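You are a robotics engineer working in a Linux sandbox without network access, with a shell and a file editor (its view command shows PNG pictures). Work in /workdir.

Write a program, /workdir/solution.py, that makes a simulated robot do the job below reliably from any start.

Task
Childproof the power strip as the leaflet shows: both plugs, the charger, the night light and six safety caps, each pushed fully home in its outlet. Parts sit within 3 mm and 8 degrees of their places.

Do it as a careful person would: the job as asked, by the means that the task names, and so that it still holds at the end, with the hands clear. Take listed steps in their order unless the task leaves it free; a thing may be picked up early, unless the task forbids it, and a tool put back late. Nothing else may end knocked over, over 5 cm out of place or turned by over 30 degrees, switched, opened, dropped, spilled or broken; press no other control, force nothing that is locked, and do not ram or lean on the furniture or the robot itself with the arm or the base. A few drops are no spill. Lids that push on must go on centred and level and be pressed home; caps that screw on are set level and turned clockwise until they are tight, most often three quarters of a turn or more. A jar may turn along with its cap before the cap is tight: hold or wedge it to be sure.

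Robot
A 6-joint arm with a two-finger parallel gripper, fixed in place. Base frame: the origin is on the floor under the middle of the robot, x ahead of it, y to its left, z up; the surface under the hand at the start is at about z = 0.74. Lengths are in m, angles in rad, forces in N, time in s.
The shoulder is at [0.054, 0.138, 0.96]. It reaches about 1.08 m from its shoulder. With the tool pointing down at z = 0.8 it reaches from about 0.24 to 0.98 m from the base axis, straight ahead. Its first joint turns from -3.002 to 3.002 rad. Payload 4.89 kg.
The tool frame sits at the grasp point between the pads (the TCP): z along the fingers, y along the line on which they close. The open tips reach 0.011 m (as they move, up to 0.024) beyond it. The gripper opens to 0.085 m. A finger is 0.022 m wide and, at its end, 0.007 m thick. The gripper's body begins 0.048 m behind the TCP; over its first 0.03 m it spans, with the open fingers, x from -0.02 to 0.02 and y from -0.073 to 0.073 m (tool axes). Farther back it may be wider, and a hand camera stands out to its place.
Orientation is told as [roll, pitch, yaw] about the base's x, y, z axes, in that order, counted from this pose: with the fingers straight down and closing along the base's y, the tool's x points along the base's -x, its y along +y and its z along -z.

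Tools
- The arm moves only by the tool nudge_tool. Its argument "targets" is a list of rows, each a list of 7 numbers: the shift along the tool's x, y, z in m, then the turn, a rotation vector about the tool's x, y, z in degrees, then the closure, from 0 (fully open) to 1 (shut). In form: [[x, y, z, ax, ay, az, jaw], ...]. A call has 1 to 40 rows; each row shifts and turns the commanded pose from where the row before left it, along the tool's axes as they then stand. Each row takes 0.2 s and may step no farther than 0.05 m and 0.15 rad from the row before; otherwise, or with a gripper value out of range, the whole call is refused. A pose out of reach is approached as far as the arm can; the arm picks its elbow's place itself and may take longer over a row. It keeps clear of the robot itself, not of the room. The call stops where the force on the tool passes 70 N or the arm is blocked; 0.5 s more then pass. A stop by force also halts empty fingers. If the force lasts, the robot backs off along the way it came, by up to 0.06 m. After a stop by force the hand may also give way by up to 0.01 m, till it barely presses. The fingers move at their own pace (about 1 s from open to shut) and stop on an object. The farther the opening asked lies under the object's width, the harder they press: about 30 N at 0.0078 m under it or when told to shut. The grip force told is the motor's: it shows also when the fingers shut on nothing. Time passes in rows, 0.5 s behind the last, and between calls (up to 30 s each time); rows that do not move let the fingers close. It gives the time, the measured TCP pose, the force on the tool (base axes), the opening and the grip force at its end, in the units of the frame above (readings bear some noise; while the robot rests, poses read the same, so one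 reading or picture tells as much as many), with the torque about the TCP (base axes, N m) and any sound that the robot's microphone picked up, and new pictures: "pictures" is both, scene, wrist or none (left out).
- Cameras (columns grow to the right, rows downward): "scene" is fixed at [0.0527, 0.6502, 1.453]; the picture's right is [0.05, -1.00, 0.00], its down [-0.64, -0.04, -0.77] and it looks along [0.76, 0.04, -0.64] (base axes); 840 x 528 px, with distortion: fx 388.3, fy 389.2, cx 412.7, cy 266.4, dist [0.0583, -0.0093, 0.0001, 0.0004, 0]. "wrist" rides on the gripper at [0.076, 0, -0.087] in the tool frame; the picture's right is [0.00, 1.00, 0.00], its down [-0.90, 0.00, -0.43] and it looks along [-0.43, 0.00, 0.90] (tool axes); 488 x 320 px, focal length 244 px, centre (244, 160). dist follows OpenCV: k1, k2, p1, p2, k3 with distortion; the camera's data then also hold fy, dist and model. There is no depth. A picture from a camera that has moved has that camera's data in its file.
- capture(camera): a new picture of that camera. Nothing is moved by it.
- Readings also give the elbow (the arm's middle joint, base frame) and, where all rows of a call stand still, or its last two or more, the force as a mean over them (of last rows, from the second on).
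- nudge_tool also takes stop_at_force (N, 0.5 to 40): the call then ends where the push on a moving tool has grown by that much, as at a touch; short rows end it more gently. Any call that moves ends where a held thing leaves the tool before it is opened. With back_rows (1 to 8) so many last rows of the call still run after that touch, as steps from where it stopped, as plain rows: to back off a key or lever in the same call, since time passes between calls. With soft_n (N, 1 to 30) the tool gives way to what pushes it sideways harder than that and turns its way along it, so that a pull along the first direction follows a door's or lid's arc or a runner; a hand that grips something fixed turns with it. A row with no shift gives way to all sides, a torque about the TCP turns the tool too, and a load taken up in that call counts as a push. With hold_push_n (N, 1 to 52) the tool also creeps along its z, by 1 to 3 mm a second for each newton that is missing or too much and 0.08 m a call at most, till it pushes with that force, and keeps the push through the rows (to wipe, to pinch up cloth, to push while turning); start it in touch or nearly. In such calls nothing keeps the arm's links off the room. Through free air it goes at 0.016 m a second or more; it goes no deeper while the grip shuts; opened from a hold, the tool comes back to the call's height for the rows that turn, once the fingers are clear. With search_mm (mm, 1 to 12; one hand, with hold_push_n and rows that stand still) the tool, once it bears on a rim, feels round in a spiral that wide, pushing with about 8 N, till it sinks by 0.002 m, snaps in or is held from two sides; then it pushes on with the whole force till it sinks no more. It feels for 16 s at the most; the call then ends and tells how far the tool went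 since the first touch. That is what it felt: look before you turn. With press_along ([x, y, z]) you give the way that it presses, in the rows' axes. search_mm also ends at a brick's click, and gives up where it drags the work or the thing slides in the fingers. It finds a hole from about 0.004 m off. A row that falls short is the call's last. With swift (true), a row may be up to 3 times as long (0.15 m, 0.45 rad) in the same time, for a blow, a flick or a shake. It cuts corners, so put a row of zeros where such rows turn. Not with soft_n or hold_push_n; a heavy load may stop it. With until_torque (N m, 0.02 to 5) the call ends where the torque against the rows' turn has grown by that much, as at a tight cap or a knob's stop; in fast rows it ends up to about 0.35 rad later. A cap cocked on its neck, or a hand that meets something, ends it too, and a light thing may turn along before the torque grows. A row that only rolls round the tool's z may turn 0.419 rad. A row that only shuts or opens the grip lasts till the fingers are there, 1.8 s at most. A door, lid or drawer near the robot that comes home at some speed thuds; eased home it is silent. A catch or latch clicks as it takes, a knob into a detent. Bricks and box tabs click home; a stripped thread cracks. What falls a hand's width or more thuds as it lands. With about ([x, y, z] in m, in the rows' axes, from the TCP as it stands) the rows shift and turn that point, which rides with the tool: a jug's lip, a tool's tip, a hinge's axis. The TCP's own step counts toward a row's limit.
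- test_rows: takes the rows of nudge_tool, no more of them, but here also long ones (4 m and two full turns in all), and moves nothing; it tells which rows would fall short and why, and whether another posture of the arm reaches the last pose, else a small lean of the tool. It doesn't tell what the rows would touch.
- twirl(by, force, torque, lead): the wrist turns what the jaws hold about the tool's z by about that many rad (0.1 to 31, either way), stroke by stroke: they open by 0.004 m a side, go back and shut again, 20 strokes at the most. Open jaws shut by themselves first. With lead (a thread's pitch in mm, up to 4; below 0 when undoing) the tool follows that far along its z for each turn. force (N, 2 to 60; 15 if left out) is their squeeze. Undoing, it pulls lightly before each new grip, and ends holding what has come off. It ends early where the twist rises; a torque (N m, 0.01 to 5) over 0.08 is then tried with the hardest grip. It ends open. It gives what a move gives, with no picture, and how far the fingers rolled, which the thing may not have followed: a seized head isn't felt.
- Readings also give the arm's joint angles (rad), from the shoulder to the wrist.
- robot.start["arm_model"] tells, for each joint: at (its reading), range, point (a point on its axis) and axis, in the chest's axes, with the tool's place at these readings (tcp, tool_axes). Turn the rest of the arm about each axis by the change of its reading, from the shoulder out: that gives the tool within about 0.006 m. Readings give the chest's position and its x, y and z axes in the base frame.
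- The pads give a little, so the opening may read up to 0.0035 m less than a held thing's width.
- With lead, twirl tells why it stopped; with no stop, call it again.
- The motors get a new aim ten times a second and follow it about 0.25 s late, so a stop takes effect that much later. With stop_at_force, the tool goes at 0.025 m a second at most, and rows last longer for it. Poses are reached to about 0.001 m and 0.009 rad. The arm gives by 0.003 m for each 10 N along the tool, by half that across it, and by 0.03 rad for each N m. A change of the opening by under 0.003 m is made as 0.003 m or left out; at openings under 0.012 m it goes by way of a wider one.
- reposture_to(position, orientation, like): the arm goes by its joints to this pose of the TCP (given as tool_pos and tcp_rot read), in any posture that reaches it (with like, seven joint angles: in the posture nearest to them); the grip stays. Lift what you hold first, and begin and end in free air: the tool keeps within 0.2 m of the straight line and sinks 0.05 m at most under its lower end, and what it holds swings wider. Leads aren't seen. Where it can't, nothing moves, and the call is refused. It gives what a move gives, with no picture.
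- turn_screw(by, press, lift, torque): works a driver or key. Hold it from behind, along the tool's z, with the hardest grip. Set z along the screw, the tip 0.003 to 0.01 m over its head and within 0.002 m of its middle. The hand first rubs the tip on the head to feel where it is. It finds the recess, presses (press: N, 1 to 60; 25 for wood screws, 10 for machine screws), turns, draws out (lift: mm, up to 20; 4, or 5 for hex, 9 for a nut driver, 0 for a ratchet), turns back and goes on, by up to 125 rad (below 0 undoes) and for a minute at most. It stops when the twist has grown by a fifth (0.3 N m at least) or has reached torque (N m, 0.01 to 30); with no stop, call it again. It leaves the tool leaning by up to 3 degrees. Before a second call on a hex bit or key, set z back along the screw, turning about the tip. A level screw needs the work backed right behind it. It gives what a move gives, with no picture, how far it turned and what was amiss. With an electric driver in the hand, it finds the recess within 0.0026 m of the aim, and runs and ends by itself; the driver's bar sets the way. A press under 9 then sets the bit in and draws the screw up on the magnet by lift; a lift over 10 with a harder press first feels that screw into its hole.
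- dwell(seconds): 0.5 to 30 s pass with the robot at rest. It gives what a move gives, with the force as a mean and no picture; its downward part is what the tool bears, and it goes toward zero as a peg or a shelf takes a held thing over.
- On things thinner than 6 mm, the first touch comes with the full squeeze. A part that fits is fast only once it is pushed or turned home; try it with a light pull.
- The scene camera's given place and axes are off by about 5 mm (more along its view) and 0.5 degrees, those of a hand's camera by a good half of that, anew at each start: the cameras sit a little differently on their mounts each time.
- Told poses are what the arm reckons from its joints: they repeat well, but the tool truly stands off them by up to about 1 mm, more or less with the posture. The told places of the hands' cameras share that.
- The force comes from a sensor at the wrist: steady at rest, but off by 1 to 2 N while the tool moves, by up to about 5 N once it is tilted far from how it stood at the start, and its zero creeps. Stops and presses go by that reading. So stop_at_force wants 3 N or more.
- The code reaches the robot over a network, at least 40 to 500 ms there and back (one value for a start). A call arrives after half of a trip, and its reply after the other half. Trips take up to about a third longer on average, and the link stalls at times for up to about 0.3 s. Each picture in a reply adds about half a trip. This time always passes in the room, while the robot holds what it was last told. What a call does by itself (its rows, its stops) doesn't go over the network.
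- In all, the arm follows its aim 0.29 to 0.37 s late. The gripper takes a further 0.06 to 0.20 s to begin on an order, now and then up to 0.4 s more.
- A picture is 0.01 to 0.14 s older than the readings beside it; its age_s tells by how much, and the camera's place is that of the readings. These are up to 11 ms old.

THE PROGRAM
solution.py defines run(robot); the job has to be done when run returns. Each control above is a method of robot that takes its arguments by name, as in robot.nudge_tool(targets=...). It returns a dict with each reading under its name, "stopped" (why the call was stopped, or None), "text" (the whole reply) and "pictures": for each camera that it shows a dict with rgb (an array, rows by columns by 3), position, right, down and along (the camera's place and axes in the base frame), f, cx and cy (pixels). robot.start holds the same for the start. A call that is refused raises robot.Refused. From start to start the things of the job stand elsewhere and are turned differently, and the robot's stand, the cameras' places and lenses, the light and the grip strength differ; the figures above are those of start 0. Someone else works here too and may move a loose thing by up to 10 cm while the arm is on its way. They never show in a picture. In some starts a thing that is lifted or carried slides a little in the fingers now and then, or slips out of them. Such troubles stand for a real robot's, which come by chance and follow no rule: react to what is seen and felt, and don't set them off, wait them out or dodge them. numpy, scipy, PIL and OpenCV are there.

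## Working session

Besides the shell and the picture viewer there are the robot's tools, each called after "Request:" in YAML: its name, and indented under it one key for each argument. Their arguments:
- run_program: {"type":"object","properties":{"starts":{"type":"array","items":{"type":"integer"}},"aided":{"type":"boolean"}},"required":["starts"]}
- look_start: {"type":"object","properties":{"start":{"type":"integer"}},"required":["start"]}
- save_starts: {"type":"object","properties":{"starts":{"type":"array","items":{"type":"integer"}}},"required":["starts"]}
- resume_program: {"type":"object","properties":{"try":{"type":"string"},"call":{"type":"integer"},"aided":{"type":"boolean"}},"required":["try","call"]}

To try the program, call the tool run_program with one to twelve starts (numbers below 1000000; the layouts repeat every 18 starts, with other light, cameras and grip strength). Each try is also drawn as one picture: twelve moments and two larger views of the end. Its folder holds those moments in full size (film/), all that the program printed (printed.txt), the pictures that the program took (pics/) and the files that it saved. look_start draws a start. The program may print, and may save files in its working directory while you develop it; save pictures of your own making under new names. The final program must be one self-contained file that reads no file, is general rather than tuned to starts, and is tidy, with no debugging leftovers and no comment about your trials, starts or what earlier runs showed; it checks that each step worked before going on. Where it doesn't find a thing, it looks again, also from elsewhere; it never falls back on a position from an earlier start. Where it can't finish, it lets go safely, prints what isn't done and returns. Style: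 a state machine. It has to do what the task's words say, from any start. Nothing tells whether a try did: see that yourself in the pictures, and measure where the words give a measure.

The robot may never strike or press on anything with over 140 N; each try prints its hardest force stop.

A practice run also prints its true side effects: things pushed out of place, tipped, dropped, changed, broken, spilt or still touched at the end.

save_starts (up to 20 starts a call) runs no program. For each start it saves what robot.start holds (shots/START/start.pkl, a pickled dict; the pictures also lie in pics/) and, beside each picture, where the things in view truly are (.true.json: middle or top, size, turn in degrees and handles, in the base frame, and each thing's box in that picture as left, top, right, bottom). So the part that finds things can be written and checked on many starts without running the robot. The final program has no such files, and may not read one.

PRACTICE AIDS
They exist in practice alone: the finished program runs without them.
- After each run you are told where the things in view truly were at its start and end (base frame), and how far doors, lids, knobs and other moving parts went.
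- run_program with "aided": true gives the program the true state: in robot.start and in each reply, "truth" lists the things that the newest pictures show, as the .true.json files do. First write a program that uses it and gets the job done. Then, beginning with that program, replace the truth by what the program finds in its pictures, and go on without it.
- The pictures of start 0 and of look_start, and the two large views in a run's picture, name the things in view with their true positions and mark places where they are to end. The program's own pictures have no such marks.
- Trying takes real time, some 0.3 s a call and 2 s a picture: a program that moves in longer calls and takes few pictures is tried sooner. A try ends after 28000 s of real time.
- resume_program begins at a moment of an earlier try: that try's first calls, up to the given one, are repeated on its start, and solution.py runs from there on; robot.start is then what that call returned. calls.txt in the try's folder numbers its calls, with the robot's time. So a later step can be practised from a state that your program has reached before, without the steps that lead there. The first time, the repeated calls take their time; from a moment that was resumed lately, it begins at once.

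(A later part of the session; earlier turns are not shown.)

```bash
cd /workdir && cat src/h_world.py src/i_grips.py
```

```text
# ---------------------------------------------------------------------------------- the map of the table

LEAFLET = [(("back", 1), "cap"), (("back", 2), "cap"), (("back", 3), "cap"),  # its steps, in their order
           (("front", 0), "cap"), (("front", 2), "cap"), (("front", 3), "cap"),
           (("front", 4), "night light"), (("front", 1), "charger"),
           (("back", 4), "pink plug"), (("back", 0), "teal plug")]
LEAFLET_SIZE, LEAFLET_LEAN = (0.42, 0.3), 27 * DEG
MAP, CELL = ((-0.8, 0.8), (-0.6, 0.5)), 0.004  # the mapped area, along and across the strip
MARKS = {  # how a kind of part shows from above: its colour, the height of that, and the least share of it round its middle
    "cap": ("white", 0.018, 0.52), "charger": ("black", 0.016, 0.75), "night light": ("yellow", 0.022, 0.45),
    "teal plug": ("teal", 0.011, 0.5), "pink plug": ("pink", 0.011, 0.5)}


@dataclass(eq=False)
class Part:
    """A loose part: its middle and, once it has been looked at closely, its pose."""
    kind: str
    place: np.ndarray
    share: float
    pose: np.ndarray = None
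    setbacks: int = 0
    tried: tuple = ()  # the places where it has been set down

    def solids(self):
        if self.pose is not None:
            return [(piece, self.pose) for piece in SHAPES[self.kind]]
        size = {"cap": (46, 46, 36), "charger": (56, 56, 34), "night light": (62, 62, 40)}.get(self.kind, (50, 50, 22))
        return [(Piece((0, 0, 0), size, 10), pose(p=self.place))]


class World:
    """What is known of the table and the things on it."""

    def __init__(self, kinematics, strip):
        self.kinematics, self.strip = kinematics, strip
        self.loose, self.home = [], {}
        self.walls, self.devices, self.table, self.room = [], [], None, None
        self.things = [(Piece((0, 0, 40), (3000, 3000, 140)), strip), (Piece((0, 320, 120), (900, 400, 300)), strip)]

    @property
    def floor(self):
        return self.strip[2, 3] - STRIP_HEIGHT

    def seat(self, outlet):
        return self.strip @ pose(p=OUTLETS[outlet])

    def device_for(self, outlet):
        """Where the device stands whose plug goes into this outlet; None if no device was seen."""
        return min(self.devices, key=lambda device: np.linalg.norm(device - self.seat(outlet)[:3, 3]), default=None)

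    def fittings(self):
        """The strip's switch and the parts that sit in its outlets."""
        return [(STRIP_SWITCH, self.strip)] + [(piece, self.seat(outlet)) for outlet, kind in self.home.items()
                                               for piece in SHAPES[kind] if piece.centre[2] > 0]

    def space(self, without=None):
        solids = [(piece, self.strip) for piece in [STRIP_BODY] + STRIP_TABS] + self.fittings() + self.things + self.walls
        return Space(self.kinematics, self.floor, solids + [s for part in self.loose if part is not without for s in part.solids()])

    def grid(self, height=0.0):
        return plane_grid(pose(self.frame[:3, :3], [*self.frame[:2, 3], self.floor + height]), *MAP, CELL)

    def cells(self, points):
        return (apply(inverse(self.frame), points)[..., :2] - np.array(MAP)[:, 0]) / CELL

    def box(self, cells, height, pad=0.0):
        """An upright box round these cells of the grid."""
        points = self.grid()[cells][:, :2].astype(np.float32)
        centre, size, angle = cv2.minAreaRect(points)
        piece = Piece((0, 0, height / MM / 2), np.r_[np.array(size) + CELL + 2 * pad, height] / MM, 2)
        return piece, pose(turn(Z * angle * DEG), [*centre, self.floor])

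    def mosaic(self, views, images, unknown, grid, least=1):
        """The mean of the pictures' values at the grid's points, and how far each is seen by the least number of them."""
        total, weight = np.zeros((2, *grid.shape[:2]), np.float32)
        for view, image, mask in zip(views, images, unknown):
            pixels = view.project(grid)
            known = sample((~mask).astype(np.float32), pixels, 0.0)
            total += known * sample(image, pixels)
            weight += known
        return total / np.maximum(weight, least), np.minimum(weight / least, 1)

    def map_table(self, views):
        """Find the table top, the walls that may stand round it, the leaflet and the other large things on it."""
        self.frame = self.strip
        grid = self.grid()
        wood = [view.colour("wood") * soft((view.colour("level") - 0.55) / 0.1) * ~view.colour("hand") for view in views]
        bare = np.max([sample(image, view.project(grid), 0.0) for view, image in zip(views, wood)], 0) > 0.25
        _, labels, stats, _ = cv2.connectedComponentsWithStats(cv2.morphologyEx(bare.astype(np.uint8), cv2.MORPH_CLOSE, disc(2)))
        top = np.zeros(bare.shape, np.uint8)
        paint(top, np.argwhere(labels == 1 + stats[1:, cv2.CC_STAT_AREA].argmax())[:, ::-1])
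        self.table = cv2.erode(top, disc(3), borderValue=0) > 0
        self.room = CELL * cv2.distanceTransform((bare & self.table).astype(np.uint8), cv2.DIST_L2, 5)
        self.walls = self.walls_round(*self.box(top > 0, 1.0))
        self.things, self.devices = self.find_leaflet(~bare & self.table), []
        hidden = [view.colour("hand") | view.cover([STRIP_BODY], self.strip, 2) for view in views]
        for piece, T in self.things:
            hidden = [mask | view.cover([piece], T, 2) for view, mask in zip(views, hidden)]
        holder, devices = [view.colour("blue") for view in views], [1 - image for image in wood]
        for images, height, pad in ((holder, 0.021, 0.0), (devices, 0.11, 0.006)):
            share, _ = self.mosaic(views, images, hidden, self.grid(0.02))
            cells = cv2.morphologyEx(((share > 0.55) & self.table).astype(np.uint8), cv2.MORPH_CLOSE, disc(2))
            count, labels = cv2.connectedComponents(cv2.morphologyEx(cells, cv2.MORPH_OPEN, disc(6)))
            for cells in (labels == number for number in range(1, count)):
                if cells.sum() * CELL ** 2 > 0.004:
                    piece, T = self.box(cells, height, pad)
                    self.things.append((piece, T))
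                    hidden = [mask | view.cover([piece], T, 3) for view, mask in zip(views, hidden)]
                    self.devices += [T[:3, 3]] * (images is devices)

    def walls_round(self, piece, T):
        """A wall is taken to stand at each side of the table but the one that the robot works from."""
        robot, walls = apply(inverse(T), self.kinematics.origin), []
        for axis, sign in itertools.product((0, 1), (-1, 1)):
            if sign * robot[axis] < piece.half[axis] - 0.3:
                out = sign * np.eye(3)[axis]
                walls.append((Piece(out * (piece.half[axis] / MM + 100), 4000 - 3800 * np.abs(out)), T))
        return walls

    def find_leaflet(self, taken):
        """The leaflet as a thick slab that leans back from the long straight foot which it turns to the robot."""
        width, height = LEAFLET_SIZE
        local, best = plane_grid(np.eye(4), (-0.26, 0.26), (-0.26, 0.26), CELL), (0.6, None)
        for yaw in np.arange(-60, 61) * DEG:
            u, v, _ = np.moveaxis(local @ turn(Z * yaw), -1, 0)
            inside = soft(np.minimum(width / 2 - np.abs(u), np.minimum(v, 0.1 - v)) / CELL)
            rim = soft(np.minimum(width / 2 + 0.02 - np.abs(u), np.minimum(v + 0.02, 0.1 - v)) / CELL) - inside
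            (x, y), score = peak(cv2.filter2D(taken.astype(np.float32), -1, inside / inside.sum() - rim / rim.sum()))
            if score > best[0]:
                best = (score, pose(turn(Z * yaw) @ self.frame[:3, :3], self.grid()[0, 0] + CELL * self.frame[:3, :3] @ [x, y, 0]))
        if best[1] is None:
            return []
        slab = Piece((0, 60, height / MM / 2), (width / MM + 12, 124, height / MM + 10))
        return [(slab, best[1] @ pose(turn(-X * LEAFLET_LEAN)))]

    def read_colours(self, view):
        """Mark the pixels where other things may have the parts' colours; on the strip, judge white and black by its grey."""
        body = view.cover([STRIP_BODY] + STRIP_TABS, self.strip, 1)
        faces = np.any([view.cover([Piece((0, -2.6, 0), (39, 36, 0.5))], self.seat(outlet), 1) for outlet in OUTLETS], 0)
        lettering = view.cover([Piece((162, 0, 0), (36, 110, 0.5))], self.strip)
        below = view.at_height(np.dstack(np.indices(view.shape)[::-1]), self.floor)
        beyond = sample(self.table.astype(np.float32), self.cells(below), 0.0) < 0.5
        view.hidden = beyond | view.colour("hand")
        for piece, T in [thing for thing in self.things if thing[0].half[2] > 0.02]:
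            view.hidden |= view.cover([piece], T, 2)
        view.unknown = view.hidden | faces | lettering | np.any([view.cover([piece], T, 2) for piece, T in self.fittings()], 0)
        light, grey = view.colour("light"), view.cover([Piece((18, 0, 0), (320, 116, 0.5))], self.strip) & ~view.unknown
        if grey.sum() > 50:
            ratio = light / np.median(light[grey])
            view.maps["white"][body] = (view.colour("plain") * soft((ratio - 1.25) / 0.15))[body]
            view.maps["black"][body] = soft((0.6 - ratio) / 0.1)[body]

    def support(self, points, reach=0.0):
        """The height of the top that a part at these points would lie on."""
        height = np.full(np.shape(points)[:-1], self.floor)
        for piece, T in [(STRIP_BODY, self.strip)] + [thing for thing in self.things if thing[0].half[2] < 0.02]:
            over = np.all(np.abs(apply(inverse(T), points) - piece.centre)[..., :2] < piece.half[:2] + reach, -1)
            height[over] = apply(T, piece.centre)[2] + piece.half[2]
        return height

    def spot_parts(self, views, around=None):
        """Renew the list of loose parts in the area that these pictures show, or in the part of it round a point.

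        Near by, a glare can look like a cap, so there a part has to show in two pictures.
        """
        for view in views:
            self.read_colours(view)
        ground = self.grid()
        ground[..., 2] = self.support(ground)
        area = self.table if around is None else np.linalg.norm(ground - around, axis=2) < 0.15
        found, kept = [], []
        for kind, (colour, height, least) in MARKS.items():
            grid = ground + Z * height
            images, unknown = [view.colour(colour) for view in views], [view.blind(colour) for view in views]
            share, known = self.mosaic(views, images, unknown, grid, 1 if around is None else 2)
            share, known = (cv2.GaussianBlur(image, (0, 0), 0.008 / CELL) for image in (share, known * area))
            unseen = [part for part in self.loose if part.kind == kind and sample(known, self.cells([[part.place]])) < 0.9]
            for cell in map(tuple, np.argwhere(area & (share > 0.6 * least) & (share == cv2.dilate(share, disc(6))))):
                near = (np.linalg.norm(grid - grid[cell], axis=2) < 0.02) * np.maximum(share - 0.5 * share[cell], 0)
                new = Part(kind, np.tensordot(near, grid, 2) / near.sum(), share[cell])
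                old = next((part for part in self.loose if part.kind == kind and np.linalg.norm((new.place - part.place)[:2]) < 0.022), new)
                if old.pose is None and old not in unseen:
                    old.place, old.share = new.place, max(new.share, (old.share + new.share) / 2)
                found += [old] * int(old is not new or new.share > least)
            found += unseen
        vacancies = [kind for outlet, kind in LEAFLET if outlet not in self.home]
        for part in sorted(found, key=lambda part: (part.kind != "night light", 0.05 * part.setbacks - part.share)):
            if part.kind in vacancies and all(np.linalg.norm(part.place - other.place) > (0.037 if other.kind == "night light" else 0.02)
                                              for other in kept):
                vacancies.remove(part.kind)
                kept.append(part)
        self.loose = kept


# ------------------------------------------------------------------------------------------------- grips

BACK_OFF = 0.03  # the hand comes to a grip, and leaves it, this far along its fingers
SPARE = 0.014  # the jaws come this much wider than the part
CORD = 0.52  # a plug goes this far from its device without pulling at it
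BEND = 10 * DEG  # a cord that is bent farther than this turns its plug once it is let go
LEAN = 18 * DEG  # a plug is righted until the fingers stand at this angle to it
TIGHT = 0.0003  # the least gap between the hand and the things round it
HOVER = 0.03  # a part is carried to this height over its seat


@dataclass
class Grip:
    """The tool's pose in the part's frame, the width held, the opening to come with and what the hold is worth."""
    tool: np.ndarray
    width: float
    opening: float
    merit: float
    square: bool = True


@dataclass
class Plan:
    """A grip and where it takes the part: into its seat, or to a place on the table that allows a better grip."""
    grip: Grip
    goal: np.ndarray
    final: bool
    upright: bool = True  # if not, the part has to be turned between the pads on its way


def backed(tool, distance=BACK_OFF):
    return tool @ pose(p=-Z * distance)


@functools.lru_cache(maxsize=None)
def holds_of(kind, axis, angle):
    """With the jaws closing along this axis of the part and the fingers at this angle to its z axis:
    the tool's axes, and for each good place of the finger tips that place, the width held and the merit."""
    y = np.eye(3)[axis]
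    z = turn(y * angle * DEG) @ -Z
    R = np.array([np.cross(y, z), y, z]).T
    grid = plane_grid(pose(R[:, [0, 2, 1]], SHAPES[kind][0].centre), (-0.05, 0.05), (-0.05, 0.05), MM)
    half = np.zeros(grid.shape[:2], np.float32)
    for piece in SHAPES[kind]:
        outside = np.clip(piece.distance(grid + y * piece.centre[axis]) + piece.radius, 0, 1)
        reach = abs(piece.centre[axis]) + piece.half[axis] - piece.radius + np.sqrt(np.clip(piece.radius ** 2 - outside ** 2, 0, 1))
        half = np.maximum(half, np.float32(np.where(outside <= piece.radius, reach, 0)))
    pad = {"anchor": (11, 30), "borderType": cv2.BORDER_CONSTANT}
    held = cv2.dilate(half, np.ones((31, 23), np.uint8), **pad)
    passed = cv2.dilate(half, np.ones((103, 27), np.uint8), anchor=(13, 100))
    holds = []
    for level in {abs(piece.centre[axis]) + piece.half[axis] for piece in SHAPES[kind] if piece.sharp}:
        touched = np.float32(half > level - 0.0013)
        area, moment = (cv2.boxFilter(image, -1, (23, 31), normalize=False, **pad)
                        for image in (touched, touched * np.float32(grid[..., 1 - axis])))
        good = (np.abs(held - level) < 0.0003) & (passed < level + 0.0013) & (area > 30) & (level > 0.004)
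        depth = (grid[good] - SHAPES[kind][0].centre) @ z
        merit = np.minimum(area[good] / 300, 1) + area[good] / 5000 - 40 * np.abs(moment[good] / area[good]) - 4 * np.abs(depth)
        holds.append(np.c_[grid[good], np.full(good.sum(), 2 * level), merit])
    return R, np.vstack(holds)


def grips_of(kind, floors, steepest=71 * DEG):
    """The best grips that keep the fingers off these floors: each the downward direction in the part's frame and a depth."""
    grips = []
    for axis, angle in itertools.product((0, 1), range(0, 360, 5)):
        y = np.eye(3)[axis]
        if any(down @ turn(y * angle * DEG) @ -Z < np.cos(steepest) or abs(down @ y) > 0.6 for down, _ in floors):
            continue
        R, holds = holds_of(kind, axis, angle)
        for down, depth in floors:
            lowest = holds[:, :3] @ down + 0.011 * abs(down @ R[:, 0]) + (holds[:, 3] / 2 + 0.012) * abs(down @ y)
            holds = holds[lowest < depth - 0.0025]
        if len(holds):
            *tip, width, merit = holds[holds[:, 4].argmax()]
            tool = pose(R, tip - tip_depth(width) * R[:, 2])
            grips += [Grip(tool @ pose(turn(Z * flip)), width, width + SPARE, merit) for flip in (0, np.pi)]
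    return grips


def floor_under(kind, T):
    down = -T[2, :3]
    return down, (corners_of(kind) @ down).max()


def skewed(kind, T, grips):
    """These grips turned about the vertical: enough to fetch a part which the hand can't meet squarely."""
    middle, result = SHAPES[kind][0].centre, []
    for grip, angle in itertools.product(grips, (-60, -45, -30, -15, 15, 30, 45, 60)):
        tool = turned(grip.tool, T[2, :3] * angle * DEG, middle)
        opening = 2 * np.abs((corners_of(kind) - middle) @ tool[:3, 1]).max() + 0.01
        result.append(Grip(tool, grip.width, min(opening, Arm.OPEN), grip.merit - 0.6 - abs(angle) / 40, False))
    return result


def squared(hold, grip, kind):
    """The part's pose in the tool frame once the pads have squared and centred it."""
    middle = apply(hold, SHAPES[kind][0].centre)
    hold = turned(hold, np.cross(hold[:3, :3] @ grip.tool[:3, 1], Y), middle)
    return shifted(hold, -Y * middle[1])


def lean_of(tool):
    """The angle between the fingers and the z axis of the frame that the tool's pose is given in."""
    return np.arccos(np.clip(-tool[..., 2, 2], -1, 1))


def blade_corner(grip):
    """The corner of the blades' tips on the side that the hand leans to, in the part's frame."""
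    return np.array([0, -np.sign(grip.tool[1, 2]) * 0.0032, -BLADE * MM])


def pivoted(kind, grip, lean):
    """The tool's poses in the part's frame as the part turns between the pads, until it has this angle to the fingers."""
    body, tools = SHAPES[kind][0], [grip.tool]
    side = body.centre + body.half * np.array(list(itertools.product([0], *2 * [np.linspace(-0.85, 0.85, 21)])))
    step = unit(np.cross(Z, grip.tool[:3, 2])) * (lean_of(grip.tool) - lean) / 16
    for _ in range(16):
        x, _, z = apply(inverse(tools[-1]), side).T
        pinched = soft(np.minimum(0.011 - np.abs(x), tip_depth(grip.width) - z) / MM) + 1e-6
        tools.append(turned(tools[-1], step, np.average(side, 0, pinched)))
    return tools


class Planner:
    """Chooses how to take a part to its outlet."""

    def __init__(self, world, part, outlet, here):
        self.world, self.part, self.kind, self.space = world, part, part.kind, world.space(without=part)
        self.seats = [turned(world.seat(outlet), Z * angle) for angle in (0, np.pi)]
        self.outlet, self.here, self.margin = outlet, here, 0.0
        self.device = world.device_for(outlet) if corded(part.kind) else None

    def strain(self, tools, opening, leave):
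        """The cost of these tool poses and of the poses that the hand leaves them by; infinite where it can't be."""
        tools = np.asarray(tools)
        away = tools @ pose(p=-Z * BACK_OFF) if leave == "back" else pose(p=Z * HOVER) @ tools
        checks = [(tools, opening), (away, opening)] + [(tools, opening - SPARE)] * (leave == "up")
        room, gap = np.min([self.space.clearance(*check) for check in checks], 0)
        cost = 0.4 * (lean_of(tools) / (45 * DEG)) ** 2
        cost += 60 * np.clip(0.008 - gap, 0, 1) + 4 * np.clip(0.1 - room, 0, 1)
        return np.where((room > 0.005) & (gap > (self.margin if leave == "back" else TIGHT)), cost, np.inf)

    def strains(self, grips, T, leave="back"):
        """The cost of each grip on the part at this pose."""
        cost, openings = np.zeros(len(grips)), np.round([grip.opening for grip in grips], 3)
        for opening in set(openings):
            cost[openings == opening] = self.strain([T @ g.tool for g, o in zip(grips, openings) if o == opening], opening, leave)
        return cost

    def travel(self, A, B):
        return 0.04 * np.abs(self.space.kinematics.solve(A)[0] - self.space.kinematics.solve(B)[0]).max(1)

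    def haul(self, A, B):
        """The cost of carrying the part between these tool poses; a wrist that goes the long way round loops a cord."""
        cost = self.travel(A, B)
        return cost + 5 * (corded(self.kind) & (cost > 0.04 * np.pi))

    def finals(self, T):
        """Grips that can set the part into its outlet after it lay as at T: cost, grip and seat, the best first."""
        grips = [grip for rise in (0.0, 0.011) for grip in grips_of(self.kind, [floor_under(self.kind, T), (-Z, -rise)])]
        options = [(cost - grip.merit, grip, seat) for seat in self.seats
                   for cost, grip in zip(1.5 * self.strains(grips, seat, "up"), grips) if np.isfinite(cost)]
        return sorted(options, key=lambda option: option[0])

    def direct(self, upright):
        """Plans that go to the outlet in one grip, with their costs."""
        T = self.part.pose
        finals = self.finals(T) if upright else self.levers(T)
        picks = self.strains([grip for _, grip, _ in finals], T)
        return [(cost + pick + self.travel(T @ grip.tool, self.here)[0] + self.haul(T @ grip.tool, seat @ grip.tool)[0],
                 Plan(grip, seat, True, upright)) for (cost, grip, seat), pick in zip(finals, picks) if np.isfinite(pick)]

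    def righting(self, grip):
        """How to turn a plug upright in this grip by pushing its blades against the strip's back wall.

        Gives the cost, the tool's poses along that stroke, the grip that it leaves and the seat; None if there is no room.
        """
        strip, tools, options = self.world.strip, pivoted(self.kind, grip, LEAN), []
        seat = max(self.seats, key=lambda seat: (seat @ grip.tool)[:3, 2] @ strip[:3, 1])
        righted, turning = replace(grip, tool=tools[-1]), lean_of(grip.tool) - LEAN
        give = 0.002 + 0.004 * turning
        for along, first, last in itertools.product((1, 0.75, 0.5, 0.25), (0.55, 0.8), (0, 8 * DEG)):
            stroke = []
            for s, tool in zip(np.linspace(0, 1, len(tools)), tools):
                T = turned(seat, -strip[:3, 0] * (last + (1 - s) * first * turning))
                wall = apply(strip, [along * OUTLETS[self.outlet][0], STRIP_BODY.half[1] - s * give, 0.003 * s - 0.012])
                stroke.append(shifted(T, wall - apply(T, blade_corner(grip))) @ tool)
            options.append((self.strain(stroke[::4], grip.opening, "up").mean() + 0.3 * (1 - along + first) - last, stroke))
        cost, stroke = min(options, key=lambda option: option[0])
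        cost += self.strains([righted], seat, "up")[0] + 1.5 * (tools[-1][2, 0] > 0)
        return (cost, stroke, righted, seat) if np.isfinite(cost) else None

    def levers(self, T):
        """Grips in which a plug that lay as at T can be righted: cost, grip and seat, the best first."""
        grips = grips_of(self.kind, [floor_under(self.kind, T), (-Z, -0.007)], 91 * DEG) if corded(self.kind) else []
        options = [(self.righting(grip), grip) for grip in grips if lean_of(grip.tool) > 34 * DEG and abs(grip.tool[0, 1]) > 0.9]
        return sorted([(way[0] + lean_of(grip.tool) - grip.merit, grip, way[3]) for way, grip in options if way], key=lambda option: option[0])

    def spots(self):
        """Free places on the table, the nearest first; a plug stays within its cord's reach."""
        world = self.world
        points = world.grid()[::7, ::7][world.room[::7, ::7] > 0.035]
        points = points[self.space.distance(points[:, None] + Z * 0.015, 0.03) > 0.025]
        if self.device is not None:
            points = points[np.linalg.norm(points - self.device, axis=1) < CORD]
        radius = np.linalg.norm((points - world.kinematics.origin)[:, :2], axis=1)
        return points[np.argsort(np.linalg.norm(points - self.part.place, axis=1) + 3 * np.clip(radius - 0.85, 0, 1))][:144]

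    def stagings(self, moves, places, finals):
        """For each of these first grips, the best of these places (24 headings at each spot) to take a final grip at."""
        T, found, points = self.part.pose, [], places[:, :3, 3]
        then = np.min([cost + self.strain(places @ grip.tool, grip.opening, "back") for cost, grip, _ in finals]
                      or [np.full(len(places), 2.0)], 0).reshape(-1, 24)
        then = (then + 0.4 * np.isinf([np.roll(then, 1, 1), np.roll(then, -1, 1)]).sum(0)).ravel()
        then += 2 * np.linalg.norm(points - T[:3, 3], axis=1)
        for tried in self.part.tried:
            then += 1.5 * (np.linalg.norm(points - tried, axis=1) < 0.04)
        if self.device is not None:
            cord = self.device - points
            then += 5 * np.clip(np.arccos(np.sum(unit(cord) * places[:, :3, 2], 1)) - BEND, 0, 3)
            then += 1.2 * (self.space.distance(points[:, None] + np.linspace(0, 0.7, 15)[:, None] * cord[:, None]) < 0.005)
        for pick, grip in moves:
            tools = places @ grip.tool
            cost = pick + then + self.strain(tools, grip.opening, "back") + 3 * self.haul(tools, T @ grip.tool)
            found += [(cost[i], Plan(grip, places[i], False)) for i in np.argsort(cost)[:2] if np.isfinite(cost[i])]
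        return found

    def staged(self, square):
        """Plans that first set the part down elsewhere or otherwise, with their costs."""
        T, plans, spots = self.part.pose, [], self.spots()
        rests = [rest @ pose(turn(Z * a)) for rest, rise in rests_of(self.kind) if rise > 0.0005 or self.kind == "cap" and rest[2, 2] > 0.99
                 for a in ((0, np.pi) if abs(rest[2, 2]) < 0.99 else (0,))]
        for rest in rests:
            grips = grips_of(self.kind, [floor_under(self.kind, T), floor_under(self.kind, rest)])
            if not square:
                grips = skewed(self.kind, T, grips) if rest[2, :3] @ T[2, :3] > 0.98 else []
            picks = self.strains(grips, T) - [grip.merit for grip in grips] + 0.5 * (rest[2, 2] > 0.99)
            moves = [(picks[i], grips[i]) for i in np.argsort(picks)[:8] if np.isfinite(picks[i])]
            finals = {}
            for option in (self.levers(rest) or self.finals(rest)) if moves else ():
                finals.setdefault(tuple(np.round(option[1].tool[:3, :3], 2).ravel()), option)
            finals = list(finals.values())[:16]
            if not moves or not finals and rest[2, 2] < T[2, 2] + 0.3:
                continue
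            for first in range(0, len(spots), 12):
                places = np.array([shifted(turned(rest, Z * yaw * DEG, (0, 0, 0)), spot)
                                   for spot in spots[first:first + 12] for yaw in range(0, 360, 15)])
                found = self.stagings(moves, places, finals)
                plans += found
                if found and self.device is None:
                    break
        return plans

    def workable(self, plan):
        """Whether there are ways to the grip and on to the goal."""
        grip, start = plan.grip, self.part.pose @ plan.grip.tool
        load = apply(inverse(grip.tool), corners_of(self.kind))
        end = plan.goal @ grip.tool if plan.upright else self.righting(grip)[1][0]
        return bool(self.world.space().way(self.here, backed(start), grip.opening)
                    and self.space.way(start, shifted(end, Z * HOVER), grip.width, load))

    def choose(self):
        """The best workable plan, or a roomier or later one if the part has let the robot down; None if there is none."""
        setbacks = self.part.setbacks
        for self.margin in (0.002 + 0.001 * min(setbacks, 3), TIGHT):
            for make, plain in itertools.product((self.direct, self.staged), (True, False)):
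                plans = [plan for _, plan in sorted(make(plain), key=lambda option: option[0])]
                workable = list(itertools.islice(filter(self.workable, plans[:12]), setbacks // 2 + 1))
                if workable:
                    return workable[-1]
        return None
```

```bash
cd /workdir && cat src/k_job.py
```

```text
# ----------------------------------------------------------------------------------------------- the job

TABLE_HEIGHT = 0.74
OVERVIEW = [(0, -0.04), (-0.3, -0.17), (-0.33, 0.12), (0, 0.1), (0.33, 0.1), (0.3, -0.17), (0, -0.2)]
OUTSKIRTS = [(-0.5, -0.3), (-0.5, 0.15), (-0.15, 0.15), (0.15, 0.15), (0.5, 0.1), (0.5, -0.3), (0, -0.35)]
BEHIND = 0.1  # a plug is led along this line behind the strip
MOST_SETBACKS = 4
State = enum.Enum("State", "FIND_STRIP SURVEY CALIBRATE CHOOSE SEARCH LOCATE PLAN PICK PUT_DOWN LEAD RIGHT CARRY INSERT PRESS "
                           "RECOVER INSPECT PARK DONE")


class Job:
    """Each state is a method of the same name, which gives the next state or raises Trouble."""

    def __init__(self, robot):
        self.arm, self.kinematics = Arm(robot), Kinematics(robot.start)
        self.first_scene = View(robot.start["pictures"]["scene"], Mount())
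        self.world = self.outlet = self.part = self.plan_in_hand = self.hold = self.picked_at = None
        self.setbacks = {outlet: 0 for outlet in [None, *OUTLETS]}
        self.views, self.calibrated = [], False
        self.searches = self.stagings = self.inspections = 0

    def run(self):
        state = State.FIND_STRIP
        for _ in range(1500):
            try:
                state = getattr(self, state.name.lower())()
            except Trouble as trouble:
                print(f"{state.name.lower()}: {trouble}")
                self.setbacks[self.outlet] += 1
                state = State.DONE if state is State.PARK else State.PARK if self.setbacks[None] > MOST_SETBACKS else State.RECOVER
            if state is State.DONE:
                break
        missing = [f"{kind} in the {row} row, outlet {column + 1}" for (row, column), kind in LEAFLET
                   if self.world is None or (row, column) not in self.world.home]
        print("Not done: " + "; ".join(missing) if missing else "All ten outlets are filled as the leaflet shows.")

    # ------------------------------------------------------------------------------- moving and looking

    @property
    def kind(self):
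        return dict(LEAFLET)[self.outlet]

    def go(self, goals):
        """Go to the first of these tool poses to which there is a way."""
        arm, held = self.arm, self.hold is not None
        space = self.world.space(without=self.part if held else None)
        load = apply(self.hold, corners_of(self.kind)) if held else None
        for goal in goals[:12]:
            way = space.way(arm.aim, goal, arm.width if held else arm.opening, load)
            if way:
                return arm.travel(way)
        raise NoWay("there is no clear way")

    def set_fingers(self, opening):
        """Set the empty fingers to this opening, where they have the room for it."""
        arm, space = self.arm, self.world.space()
        if abs(opening - arm.opening) < 0.003:
            return
        if min(space.clearance(arm.aim, width)[1][0] for width in (opening, arm.opening)) < 0.012 or arm.aim[2, 3] < self.world.floor + 0.05:
            self.go([space.over(arm.aim, self.world.floor + height) for height in (0.125, 0.16, 0.1, 0.2)])
        arm.set_opening(opening)

    def picture(self):
        view = self.arm.picture()
        self.world.read_colours(view)
        return view

    def look(self, target, distance, cost):
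        self.set_fingers(Arm.OPEN)
        self.go(self.world.space().viewpoints(target, distance, self.arm.aim, cost))
        return self.arm.picture()

    def look_down(self, spots, distance=0.42):
        """Pictures from high over these spots, given along and across the strip; those out of reach are left out."""
        strip, views = self.world.strip, []

        def cost(sight, axes):
            return 5 * (1 + sight[:, 2]) + 0.8 * np.linalg.norm(unit(axes[:, :, 1] * [1, 1, 0]) + strip[:3, 0], axis=1)

        for u, v in spots:
            with contextlib.suppress(NoWay):
                views.append(self.look(apply(strip, [u, v, -STRIP_HEIGHT]), distance, cost))
        return views

    def look_closely(self, target, earlier=()):
        """A picture from near by, from a side that the earlier ones weren't taken from."""
        def cost(sight, axes):
            alike = [np.clip(55 * DEG - np.arccos(np.clip(sight @ unit(target - view.eye), -1, 1)), 0, 2) for view in earlier]
            return 3 * np.abs(sight[:, 2] + 0.85) + 2.5 * np.sum(alike, 0)

        view = self.look(target, 0.185, cost)
        self.world.read_colours(view)
        return view

    def fingertip_poses(self, point, opening, yaws):
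        """Tool poses that bring the finger tips to this point from above, the best first."""
        space, poses = self.world.space(), []
        for yaw, pitch in itertools.product(yaws, range(-40, 41, 5)):
            T = pose(tool_axes(yaw, pitch * DEG))
            poses.append(shifted(T, point - lowest_tip(T, opening)))
        poses = np.array(poses)
        room, gap = np.min([space.clearance(pose(p=Z * rise) @ poses, opening) for rise in (0.003, 0.02)], 0)
        travel = np.abs(self.kinematics.solve(poses)[0] - self.kinematics.solve(self.arm.aim)[0]).max(1)
        cost = 3 * lean_of(poses) + 0.1 * travel + 4 * np.clip(0.1 - room, 0, 1)
        return [poses[i] for i in np.argsort(cost) if room[i] > 0.01 and gap[i] > 0.0005]

    def touch(self, point, opening, yaws=np.arange(24) * 15 * DEG, coming=0.0):
        """Set the finger tips down on what should lie at this point; gives how much higher it lies.

        They may come with a wider opening, which they keep until they are just over it.
        """
        self.set_fingers(max(coming, opening))
        self.go([shifted(T, Z * 0.014) for T in self.fingertip_poses(point, opening, yaws)])
        self.arm.set_opening(opening)
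        self.arm.settle()
        if not self.arm.feel_down(0.02, 4):
            raise Trouble("the finger tips met nothing")
        return self.height_under_tips() - point[2]

    def height_under_tips(self):
        self.arm.push_down(5, 5)
        return lowest_tip(self.arm.tool, self.arm.width)[2]

    def holding(self):
        return self.hold is not None and self.arm.width > self.plan_in_hand.grip.width - 0.006

    def let_go(self):
        """Open a little and draw the fingers back."""
        arm = self.arm
        arm.set_opening(min(max(arm.width + SPARE, self.plan_in_hand.grip.opening), Arm.OPEN))
        self.hold = None
        arm.travel(between(arm.aim, backed(arm.aim), 0.01))

    def seated(self, outlet, kind, view):
        """Whether the picture shows this kind of part upright in the outlet."""
        seat = self.world.seat(outlet)
        if find_outlet(view, self.world.strip, OUTLETS[outlet], 0.003)[1] > 0.75:
            return False
        tops = apply(seat, [[x, y, top_of(kind) - 0.002] for x in (-0.008, 0.008) for y in (-0.003, 0.003)])
        return sample(view.colour(SHAPES[kind][0].colour), view.project(tops)[None], 0.0).mean() > 0.4

    # ------------------------------------------------------------------------------------ getting ready

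    def find_strip(self):
        top = TABLE_HEIGHT + STRIP_HEIGHT
        strip = find_strip(self.first_scene if self.setbacks[None] == 0 else self.arm.scene(), top)
        high = Space(self.kinematics, TABLE_HEIGHT, [(Piece((0, 0, 0), (4000, 4000, 600)), pose(p=Z * TABLE_HEIGHT))])
        for angle in np.array([0, 35, 70, -35, -70]) * DEG:
            if strip is None:
                way = high.way(self.arm.aim, pose(tool_axes(angle + np.pi, 0), 0.62 * heading(angle) + Z * (top + 0.36)), Arm.OPEN)
                if way:
                    self.arm.travel(way)
                    strip = find_strip(self.arm.picture(), top)
        if strip is None:
            raise Trouble("the power strip isn't to be seen")
        self.world = World(self.kinematics, strip)
        return State.SURVEY

    def survey(self):
        world, mount = self.world, self.arm.mount
        self.views = self.look_down(OVERVIEW)
        found = (find_strip(view, world.strip[2, 3], world.strip[:3, 3], 0.3) for view in self.views)
        strip, misfit = next((strip for strip in found if strip is not None), None), np.inf
        if strip is not None:
            strip, misfit = calibrate(self.views, strip, mount, world.strip[2, 3], 0.01)
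        if misfit > 1.5:
            self.world = None
            raise Trouble("the hand camera doesn't show the outlets where they should be")
        world.strip = strip
        balance_white(self.views, strip, mount)
        for view in self.views:
            view.refresh()
        world.map_table(self.views)
        world.spot_parts(self.views)
        return State.CALIBRATE

    def calibrate(self):
        """Feel how high the strip's top lies, and fit the camera's mount to near pictures from all round."""
        world, views = self.world, list(self.views)
        for angle in np.arange(4) * np.pi / 2 + bearing(world.strip[:3, 0]):
            def cost(sight, axes, angle=angle):
                return np.linalg.norm(axes[:, :, 1] - heading(angle), axis=1) + 3 * np.abs(sight[:, 2] + 0.9)

            views.append(self.look(world.strip[:3, 3], 0.2, cost))
        point = apply(world.strip, [-0.028, 0, 0])
        top = point[2] + self.touch(point, 0.0)
        self.arm.shift(Z * 0.02)
        world.strip, misfit = calibrate(views, world.strip, self.arm.mount, top, 0.0001)
        if misfit > 1.5 or abs(top - point[2]) > 0.006:
            raise Trouble("touch and pictures don't agree on the strip")
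        self.calibrated = True
        return State.CHOOSE

    # ------------------------------------------------------------------------------- one part after another

    def choose(self):
        world = self.world
        outlet = next((o for o, _ in LEAFLET if o not in world.home and self.setbacks[o] <= MOST_SETBACKS), None)
        if outlet != self.outlet:
            self.outlet, self.searches, self.stagings = outlet, 0, 0
        if outlet is None:
            return State.INSPECT
        parts = [part for part in world.loose if part.kind == self.kind]
        if not parts or min(part.setbacks for part in parts) > 2 + self.searches:
            return State.SEARCH
        seat = world.seat(outlet)[:3, 3]
        self.part = min(parts, key=lambda p: 0.3 * p.setbacks + 2 * max(0.8 - p.share, 0) + np.linalg.norm(p.place - seat))
        return State.LOCATE

    def search(self):
        self.searches += 1
        self.world.spot_parts(self.look_down(OVERVIEW if self.searches % 2 else OUTSKIRTS))
        if self.searches > 2 and not any(part.kind == self.kind for part in self.world.loose):
            self.setbacks[self.outlet] += 2
            raise Trouble(f"no {self.kind} is to be seen")
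        return State.CHOOSE

    def locate(self):
        world, part, views = self.world, self.part, []
        part.pose = None
        views.append(self.look_closely(part.place))
        for least in (0.6, 0.5, 0.4):
            views.append(self.look_closely(part.place, views))
            world.spot_parts(views, part.place)
            if part not in world.loose:
                return State.CHOOSE
            levels = {float(world.support(part.place, reach)) for reach in (-0.015, 0.015)}
            T, share = recognise(views, part.kind, part.place, levels)
            if share > least:
                part.pose, part.place = T, apply(T, SHAPES[part.kind][0].centre)
                return State.PLAN
        raise Trouble(f"can't make out how the {part.kind} lies")

    def plan(self):
        self.plan_in_hand = Planner(self.world, self.part, self.outlet, self.arm.aim).choose()
        if self.plan_in_hand is None or self.stagings > 8:
            raise Trouble(f"no grip is found on the {self.kind}")
        return State.PICK

    def pick(self):
        arm, part, grip = self.arm, self.part, self.plan_in_hand.grip
        self.set_fingers(grip.opening)
        self.go([backed(part.pose @ grip.tool)])
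        view = self.picture()
        T, share = refine([view], SHAPES[part.kind], part.pose, part.pose, level_prior(0.004, 0.1))
        across = np.linalg.norm(np.cross(apply(T, SHAPES[part.kind][0].centre) - part.place, unit(part.place - view.eye)))
        if (share < 0.3 or across > 0.003 or apart(T, part.pose)[1] > 7 * DEG) and part.setbacks % 2 == 0:
            raise Trouble(f"the {part.kind} isn't where it was")
        arm.follow(between(arm.aim, part.pose @ grip.tool, 0.005), stop_at_force=8)
        if arm.stopped:
            raise Trouble(f"the fingers met something on the way to the {part.kind}")
        arm.settle()
        arm.set_opening(max(grip.width - 0.011, 0.0))
        self.picked_at = arm.aim
        self.hold = squared(inverse(arm.tool) @ part.pose, grip, part.kind) if grip.square else inverse(grip.tool)
        if not grip.width - 0.0045 < arm.width < (grip.width + 0.003 if grip.square else grip.opening - 0.003):
            trouble = Trouble(f"the fingers shut to {arm.width / MM:.0f} mm, which isn't the {part.kind}'s width")
            self.let_go()
            raise trouble
        if not self.plan_in_hand.final:
            return State.PUT_DOWN
        return State.LEAD if corded(part.kind) else State.CARRY

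    def set_down(self, tool):
        """Lower the held part on to the table, which it should meet with the tool at this pose."""
        arm = self.arm
        under = self.world.floor - apply(tool @ self.hold, corners_of(self.kind))[:, 2].min()
        self.go([shifted(tool, Z * (0.012 + max(under, 0)))])
        if arm.feel_down(0.0135, 4):
            arm.push_down(1.5, 3)
        self.part.pose, self.part.place = None, apply(arm.tool @ self.hold, SHAPES[self.kind][0].centre)

    def put_down(self):
        part, plan = self.part, self.plan_in_hand
        self.stagings += 1
        self.set_down(plan.goal @ inverse(self.hold))
        part.tried += (plan.goal[:3, 3],)
        self.let_go()
        return State.LOCATE

    def lead_by(self, u, v):
        """Take a plug to this place along and across the strip, if the arm gets there; it leans back as far as its reach demands."""
        plan, point = self.plan_in_hand, apply(self.world.strip, [u, v, 0.06])
        T = pose((plan.goal @ plan.grip.tool)[:3, :3], point)
        upright = turned(T, unit(np.cross(T[:3, 2], -Z)) * lean_of(T))
        axis = np.cross(unit((point - self.kinematics.origin) * [1, 1, 0]), Z)
        tools = [turned(upright, axis * lean * DEG) for lean in range(20, 61, 10)]
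        with contextlib.suppress(NoWay):
            self.go([T for T, room in zip(tools, self.kinematics.solve(tools)[1]) if room > 0.02])

    def lead(self):
        """Take a plug round the end of the strip, so that its cord isn't laid over the outlets."""
        u, v, _ = apply(inverse(self.world.strip), self.arm.tool[:3, 3])
        end = STRIP_BODY.centre[0] + np.sign(OUTLETS[self.outlet][0]) * (STRIP_BODY.half[0] + 0.06)
        if v < STRIP_BODY.half[1]:
            if abs(u) < abs(end):
                self.lead_by(end, v)
            self.lead_by(end, BEHIND)
        return State.CARRY if self.plan_in_hand.upright else State.RIGHT

    def righted_pose(self, grip, pushed):
        """The held plug's pose and its fit, from a picture and from where the tool stood while the blades bore on the wall."""
        T, pieces = self.arm.tool @ inverse(grip.tool), SHAPES[self.kind]
        wall = self.arm.tool @ inverse(pushed) @ self.world.strip @ pose(p=Y * STRIP_BODY.half[1])
        tip, out = apply(T, blade_corner(grip)), wall[:3, 1]
        contact = np.r_[out, np.cross(tip - apply(T, pieces[0].centre), out)] / 0.0002
        K = np.vstack([stiffness(T[:3, :3], [0.0003, 0.004, 0.004], [0.3, 0.01, 0.01]), contact])
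        return refine([self.picture()], pieces, T, shifted(T, out * (out @ (wall[:3, 3] - tip))), K, (14, 9, 6, 4, 2, 2))

    def right(self):
        """Turn a plug upright between the pads: its blades are pushed against the strip's back wall."""
        arm, plan, back = self.arm, self.plan_in_hand, self.world.strip[:3, 1]
        planner = Planner(self.world, self.part, self.outlet, arm.aim)
        for _ in range(4):
            way = planner.righting(plan.grip)
            if way is None:
                break
            _, stroke, righted, plan.goal = way
            self.go([shifted(stroke[0], 0.006 * back)])
            arm.follow(between(arm.aim, stroke[0]) + stroke[1:], stop_at_force=28)
            pushed = arm.tool
            arm.shift(0.01 * back)
            arm.shift(0.03 * Z)
            T, share = self.righted_pose(righted, pushed)
            if share < 0.35 or not self.holding():
                break
            self.hold = inverse(arm.tool) @ T
            plan.grip = replace(plan.grip, tool=inverse(self.hold))
            if lean_of(plan.grip.tool) < LEAN + 9 * DEG and np.isfinite(planner.strains([plan.grip], plan.goal, "up")[0]):
                return State.CARRY
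        raise Trouble(f"the {self.kind} can't be turned upright")

    def cord_in_the_way(self):
        """Bring a plug behind its outlet and look whether its cord lies there."""
        plan, strip = self.plan_in_hand, self.world.strip
        with contextlib.suppress(NoWay):
            self.go([shifted(plan.goal, Z * HOVER + back * strip[:3, 1]) @ inverse(self.hold) for back in (0.05, 0.035, 0.02)])
        view = self.picture()
        cord = view.colour(SHAPES[self.kind][0].colour) * ~view.cover(SHAPES[self.kind], self.arm.tool @ self.hold, 5)
        face = plane_grid(plan.goal, (-0.015, 0.015), (-0.012, 0.012), MM)
        return sample(np.float32(cord), view.project(face), 0.0).mean() > 0.03

    def draw_cord(self):
        """Draw a plug's cord out straight behind the strip, and come back."""
        device, outlet = self.world.device_for(self.outlet), OUTLETS[self.outlet]
        if device is not None:
            u, v, _ = apply(inverse(self.world.strip), device)
            self.lead_by(u - np.sign(outlet[0]) * np.sqrt(max((CORD - 0.05) ** 2 - (v - BEHIND) ** 2, 0)), BEHIND)
            self.lead_by(outlet[0], BEHIND)

    def carry(self):
        if corded(self.kind) and (self.cord_in_the_way() or self.part.setbacks > 0):
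            self.draw_cord()
        self.go([shifted(self.plan_in_hand.goal, Z * HOVER) @ inverse(self.hold)])
        if not self.holding():
            raise Trouble(f"the {self.kind} has left the fingers")
        return State.INSERT

    def proud(self):
        """How far the held part stands over its seat."""
        return (self.arm.tool @ self.hold)[2, 3] - self.plan_in_hand.goal[2, 3]

    def insert(self):
        arm, seat = self.arm, self.plan_in_hand.goal
        arm.follow(between(arm.aim, shifted(seat, Z * (BLADE + 2.5) * MM) @ inverse(self.hold), 0.006), stop_at_force=6)
        arm.settle()
        arm.heard = ""
        arm.push_down(9, 3, search_mm=4)
        if self.proud() > 0.011 or not self.holding():
            raise Trouble(f"the {self.kind}'s blades don't find the slots")
        arm.push_down(22, 6)
        arm.push_down(2, 5)
        home = "snap" in arm.heard and abs(self.proud()) < 0.003
        self.part.pose, self.part.place = seat, apply(seat, SHAPES[self.kind][0].centre)
        self.let_go()
        return self.finish_part() if home and corded(self.kind) else State.PRESS

    def press(self):
        """Press the part home with the finger tips; on a plug they stand either side of the cord."""
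        arm, seat = self.arm, self.world.seat(self.outlet)
        point = apply(seat, Z * top_of(self.kind))
        if corded(self.kind):
            proud = self.touch(point, 0.013, bearing(seat[:3, 1]) + np.array([0, np.pi]), coming=0.04)
        else:
            proud = self.touch(point, 0.0)
        for force in (15, 24, 33, 42, 50):
            if proud > 0.012 or force > 33 and (proud < 0.0012 or "snap" in arm.heard):
                break
            arm.push_down(force, 5)
            if force > 24:
                proud = self.height_under_tips() - point[2]
        if corded(self.kind):
            arm.follow([shifted(arm.aim, Z * 0.004)])
            arm.set_opening(0.03)
        arm.shift(Z * 0.02)
        if not (abs(proud) < 0.0012 or "snap" in arm.heard and abs(proud) < 0.005):
            raise Trouble(f"the {self.kind} stands {proud / MM:.1f} mm proud")
        return self.finish_part()

    def finish_part(self):
        self.world.loose = [part for part in self.world.loose if part is not self.part]
        self.world.home[self.outlet], self.part = self.kind, None
        return State.CHOOSE

    def recover(self):
        """Put back what the hand still holds, get clear and go on with a fresh look."""
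        arm = self.arm
        if self.world is None:
            return State.FIND_STRIP
        if self.part is not None:
            self.part.setbacks += 1
        if self.holding():
            tool, self.picked_at = self.picked_at, None
            if tool is not None:
                self.set_down(tool)
            else:
                arm.feel_down(0.15, 4)
            self.let_go()
        self.hold = None
        if not self.calibrated:
            return State.SURVEY
        return State.CHOOSE

    def inspect(self):
        """Look at every outlet; a part that doesn't show in its place is felt for, and put in again if need be."""
        world = self.world
        self.inspections += 1
        if self.inspections > 2:
            return State.PARK
        views = self.look_down([(-0.06, 0), (0.06, 0)], 0.25)
        for outlet, kind in world.home.items():
            if not any(self.seated(outlet, kind, view) for view in views):
                del world.home[outlet]
                self.outlet, self.arm.heard = outlet, ""
                return State.PRESS
        return State.PARK

    def park(self):
        arm = self.arm
        if self.world is not None:
            self.set_fingers(Arm.OPEN)
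            front = apply(self.world.strip, [0, -0.25, 0.22])
            self.go([pose(tool_axes(yaw), front) for yaw in bearing(-arm.aim[:3, 0]) + np.arange(8) * np.pi / 4])
        return State.DONE


def run(robot):
    Job(robot).run()
```

```bash
cd /workdir && cat dev/dbg.py dev/h_pink.py dev/d.sh dev/v.py; ls dev
```

```text
# ---- dev only
import pickle as _pk, time as _t
_NAME={'safety cap':'cap','phone charger':'charger','night light':'night light','baby monitor plug':'teal plug','sound machine plug':'pink plug'}
class _Spy:
    def __init__(s,r): s.r=r; s.start=r.start; s.Refused=r.Refused; s.last=r.start; s.truth=None; s.n=0
    def nudge_tool(s,**k):
        s.last=s.r.nudge_tool(**k); s.n+=1
        if 'hold_push_n' in k or s.last.get('stopped') or s.last.get('heard') or s.state=='right' and 'stop_at_force' in k:
            j=s.job; x=s.last; T=pose(Rotation.from_euler("xyz", x["tcp_rot"]).as_matrix() @ TOOL_DOWN, x["tool_pos"]); e=''
            if j.outlet and j.world:
                O=inverse(j.world.seat(j.outlet))
                e=('tips '+str((apply(O@T@j.hold,[0,0,-.016])*1000).round(1))) if j.hold is not None else 'fing '+str(((apply(O,lowest_tip(T,x['grip_width']))-Z*top_of(j.kind))*1000).round(1))
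            print(f"     #{s.n} F{k.get('hold_push_n')} {e} f{x['contact_force']} w{x['grip_width']*1000:.1f} {x.get('heard') or ''} {(x.get('stopped') or '')[:90]}")
            if 'search_mm' in k: print('       ',' | '.join(l for l in x['text'].split('\n') if not any(l.startswith(w) for w in('time_s','tool_pos','tcp_rot','contact_force','moment','grip','joint','elbow','chest','truth','stopped')))[:260])
        return s.last
    def capture(s,**k):
        c=s.r.capture(**k); s.n+=1; s.truth=c.get('truth')
        if k['camera']=='wrist': s.pics.append((s.n,s.state,c['pictures']['wrist'],s.job.arm.tool,s.job.arm.width,s.job.hold))
        return c
def _mid(kind,T):
    c=corners_of(kind)
    if kind.endswith('plug'): return apply(T,[0,0,.012])
    return apply(T,(c.max(0)+c.min(0))/2)
def run(robot):
    np.set_printoptions(suppress=True,linewidth=200)
    spy=_Spy(robot); spy.pics=[]; job=Job(spy); spy.job=job
    G=globals(); _L=[]; import builtins; _p0=builtins.print
    def _pr(*a):
        t=' '.join(map(str,a)); _L.append(t.replace('the force on the tool changed by as much as was asked','force').replace('the commanded pos',''))
        if t[0] not in ' [': _p0(f'#{spy.n}',t[:160])
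    G['print']=_pr
    def wrapf(name,show):
        f=G[name]
        def g(*a,**k):
            r=f(*a,**k); show(a,r); return r
        G[name]=g
    def s_rec(a,r):
        e=''
        ts=[t for t in spy.truth or [] if _NAME.get(t['name'])==a[1]]
        if ts:
            m=_mid(a[1],r[0]); t=min(ts,key=lambda t:np.linalg.norm(m-t['centre']))
            e=f"err {((m-t['centre'])*1000).round(1)} yaw {(np.degrees(bearing(r[0][:3,0]))-t['yaw']+90)%180-90:.1f} truetilt {t['tilt']}"
        print(f"   #{spy.n} recognise {a[1]} n{len(a[0])} share {r[1]:.2f} at {r[0][:3,3].round(3)} tilt {np.degrees(np.arccos(min(r[0][2,2],1))):.1f} {e}")
    wrapf('recognise',s_rec)
    f0=G['refine']
    def ref(v,p,T,*a,**k):
        r=f0(v,p,T,*a,**k)
        if spy.state=='right':
            ts=[t for t in spy.truth or [] if _NAME.get(t['name'])==job.kind]; tl=lambda A:np.degrees(np.arccos(min(1,A[2,2])))
            G_=inverse(r[0])@job.arm.tool
            print(f"     #{spy.n} righted share {r[1]:.2f} lean {np.degrees(lean_of(G_)):.1f} tip {(apply(G_,Z*tip_depth(.026))*1000).round(1)} tilt pred {tl(T):.1f} fit {tl(r[0]):.1f} ({np.degrees(np.arcsin(r[0][:3,2]@job.world.strip[:3,1])):.1f})",*[f"true {t['tilt']} err {(apply(inverse(job.world.strip),_mid(job.kind,r[0]))-apply(inverse(job.world.strip),t['centre'])).round(4)*1000}" for t in ts])
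        if spy.state in('pick','carry'): print(f"     #{spy.n} refine {spy.state} share {r[1]:.2f} tips moved {np.linalg.norm(apply(r[0],[0,0,-.016])-apply(T,[0,0,-.016]))*1000:.1f} turn {np.degrees(apart(r[0],T)[1]):.1f}")
        return r
    G['refine']=ref
    wrapf('calibrate',lambda a,r: print('   calib',r[0][:3,3].round(4),round(np.degrees(bearing(r[0][:3,0])),2),round(r[1],2),(a[2].error[:3,3]*1000).round(1),round(a[3],4)))
    for st in State:
        n=st.name.lower()
        if hasattr(job,n):
            def mk(n,f):
                def g():
                    spy.state=n; t0=_t.process_time(); n0=spy.n
                    try: return f()
                    finally:
                        x=''
                        if n in('plan','regrip') and job.plan_in_hand and job.part.pose is not None:
                            p=job.plan_in_hand; tl=lambda T:np.degrees(np.arccos(np.clip(-(T@p.grip.tool)[2,2],-1,1)))
                            x=f"final {p.final} sq {p.grip.square} w{p.grip.width*1000:.0f} m{p.grip.merit:.2f} tilt {tl(job.part.pose):.0f}>{tl(p.goal):.0f} to {p.goal[:3,3].round(3)}"
                        if n in('pick','regrip'): x+=f"w{job.arm.width*1000:.1f} F{job.arm.squeeze}"
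                        if n=='choose': x=f"{job.outlet} {job.part and (job.part.kind,job.part.place.round(3),round(float(job.part.share),2))} loose {len(job.world.loose)}"
                        print(f"[{spy.last['time_s']:.0f}s #{n0}-{spy.n} cpu{_t.process_time()-t0:.1f}] {n} {x}")
                return g
            setattr(job,n,mk(n,getattr(job,n)))
    _c0=job.cord_in_the_way
    def _c():
        r=_c0(); print(f'     #{spy.n} cord in the way {r}'); return r
    job.cord_in_the_way=_c
    if 'HOOK' in G: HOOK(job,spy)
    try: job.run()
    finally:
        w=job.world
        _pk.dump(dict(start=robot.start,pics=spy.pics,error=job.arm.mount.error,gain=job.arm.mount.gain,strip=w and w.strip),open('log.pkl','wb'))
        G['print']=_p0
        open('detail.txt','w').write('\n'.join(_L)+'\n')
        print('SETBACKS',sum(job.setbacks.values()),'stagings',sum('] put_down' in l for l in _L),'snaps',sum(' snap ' in l for l in _L))
ONLY=["night light","pink plug","teal plug"]
def HOOK(job,spy):
    for o,k in LEAFLET:
        if k not in ONLY: job.setbacks[o]=99
    G=globals(); G['MOST_SETBACKS']=1
    job.inspect=lambda: State.PARK
#!/bin/bash
# dev/d.sh RUN [from-pattern] : detail with pecks collapsed
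awk -v pat="${2:-.}" '$0~pat{on=1} on{ if ($0~/FNone tips/ && $0~/row [0-9]+: force/) {n++; last=$0; next} if(n){print substr(last,1,90) " x" n; n=0} if($0~/cpu0.[0-9]\] (locate|carry|lead) *$/) next; print substr($0,1,170)}' /workdir/runs/$1/detail.txt
import sys,pickle,glob,cv2,numpy as np
run=sys.argv[1]; ns=list(map(int,sys.argv[2].split(','))); sc=float(sys.argv[3]) if len(sys.argv)>3 else 1
log=pickle.load(open(glob.glob(f'/workdir/runs/{run}/log.pkl')[0],'rb'))
print([(n,st) for n,st,*_ in log['pics'] if min(ns)-30<n<max(ns)+30])
ims=[]
for n,st,p,*_ in log['pics']:
    if n in ns:
        im=cv2.resize(np.asarray(p['rgb'])[...,::-1].copy(),None,fx=sc,fy=sc,interpolation=cv2.INTER_CUBIC); cv2.putText(im,f'{n} {st}',(4,14),0,.5,(0,255,255),1); ims.append(im)
cols=int(sys.argv[4]) if len(sys.argv)>4 else 2
while len(ims)%cols: ims.append(ims[0]*0)
cv2.imwrite('/tmp/a.png',np.vstack([np.hstack(ims[i:i+cols]) for i in range(0,len(ims),cols)]))
armA.py
ba0.py
ba1.py
col.py
crop.py
d.sh
dbg.py
dims.py
h_pink.py
h_roll.py
hand.py
ins.py
lib.py
maptest.py
mont.py
pk.py
pk2.py
pk3.py
pk4.py
plantest.py
plate.py
refit_old.py
rp.py
sv.pkl
sv.py
t1.py
t2.py
t3.py
t4.py
t5.py
t6.py
t7.py
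v.py
```

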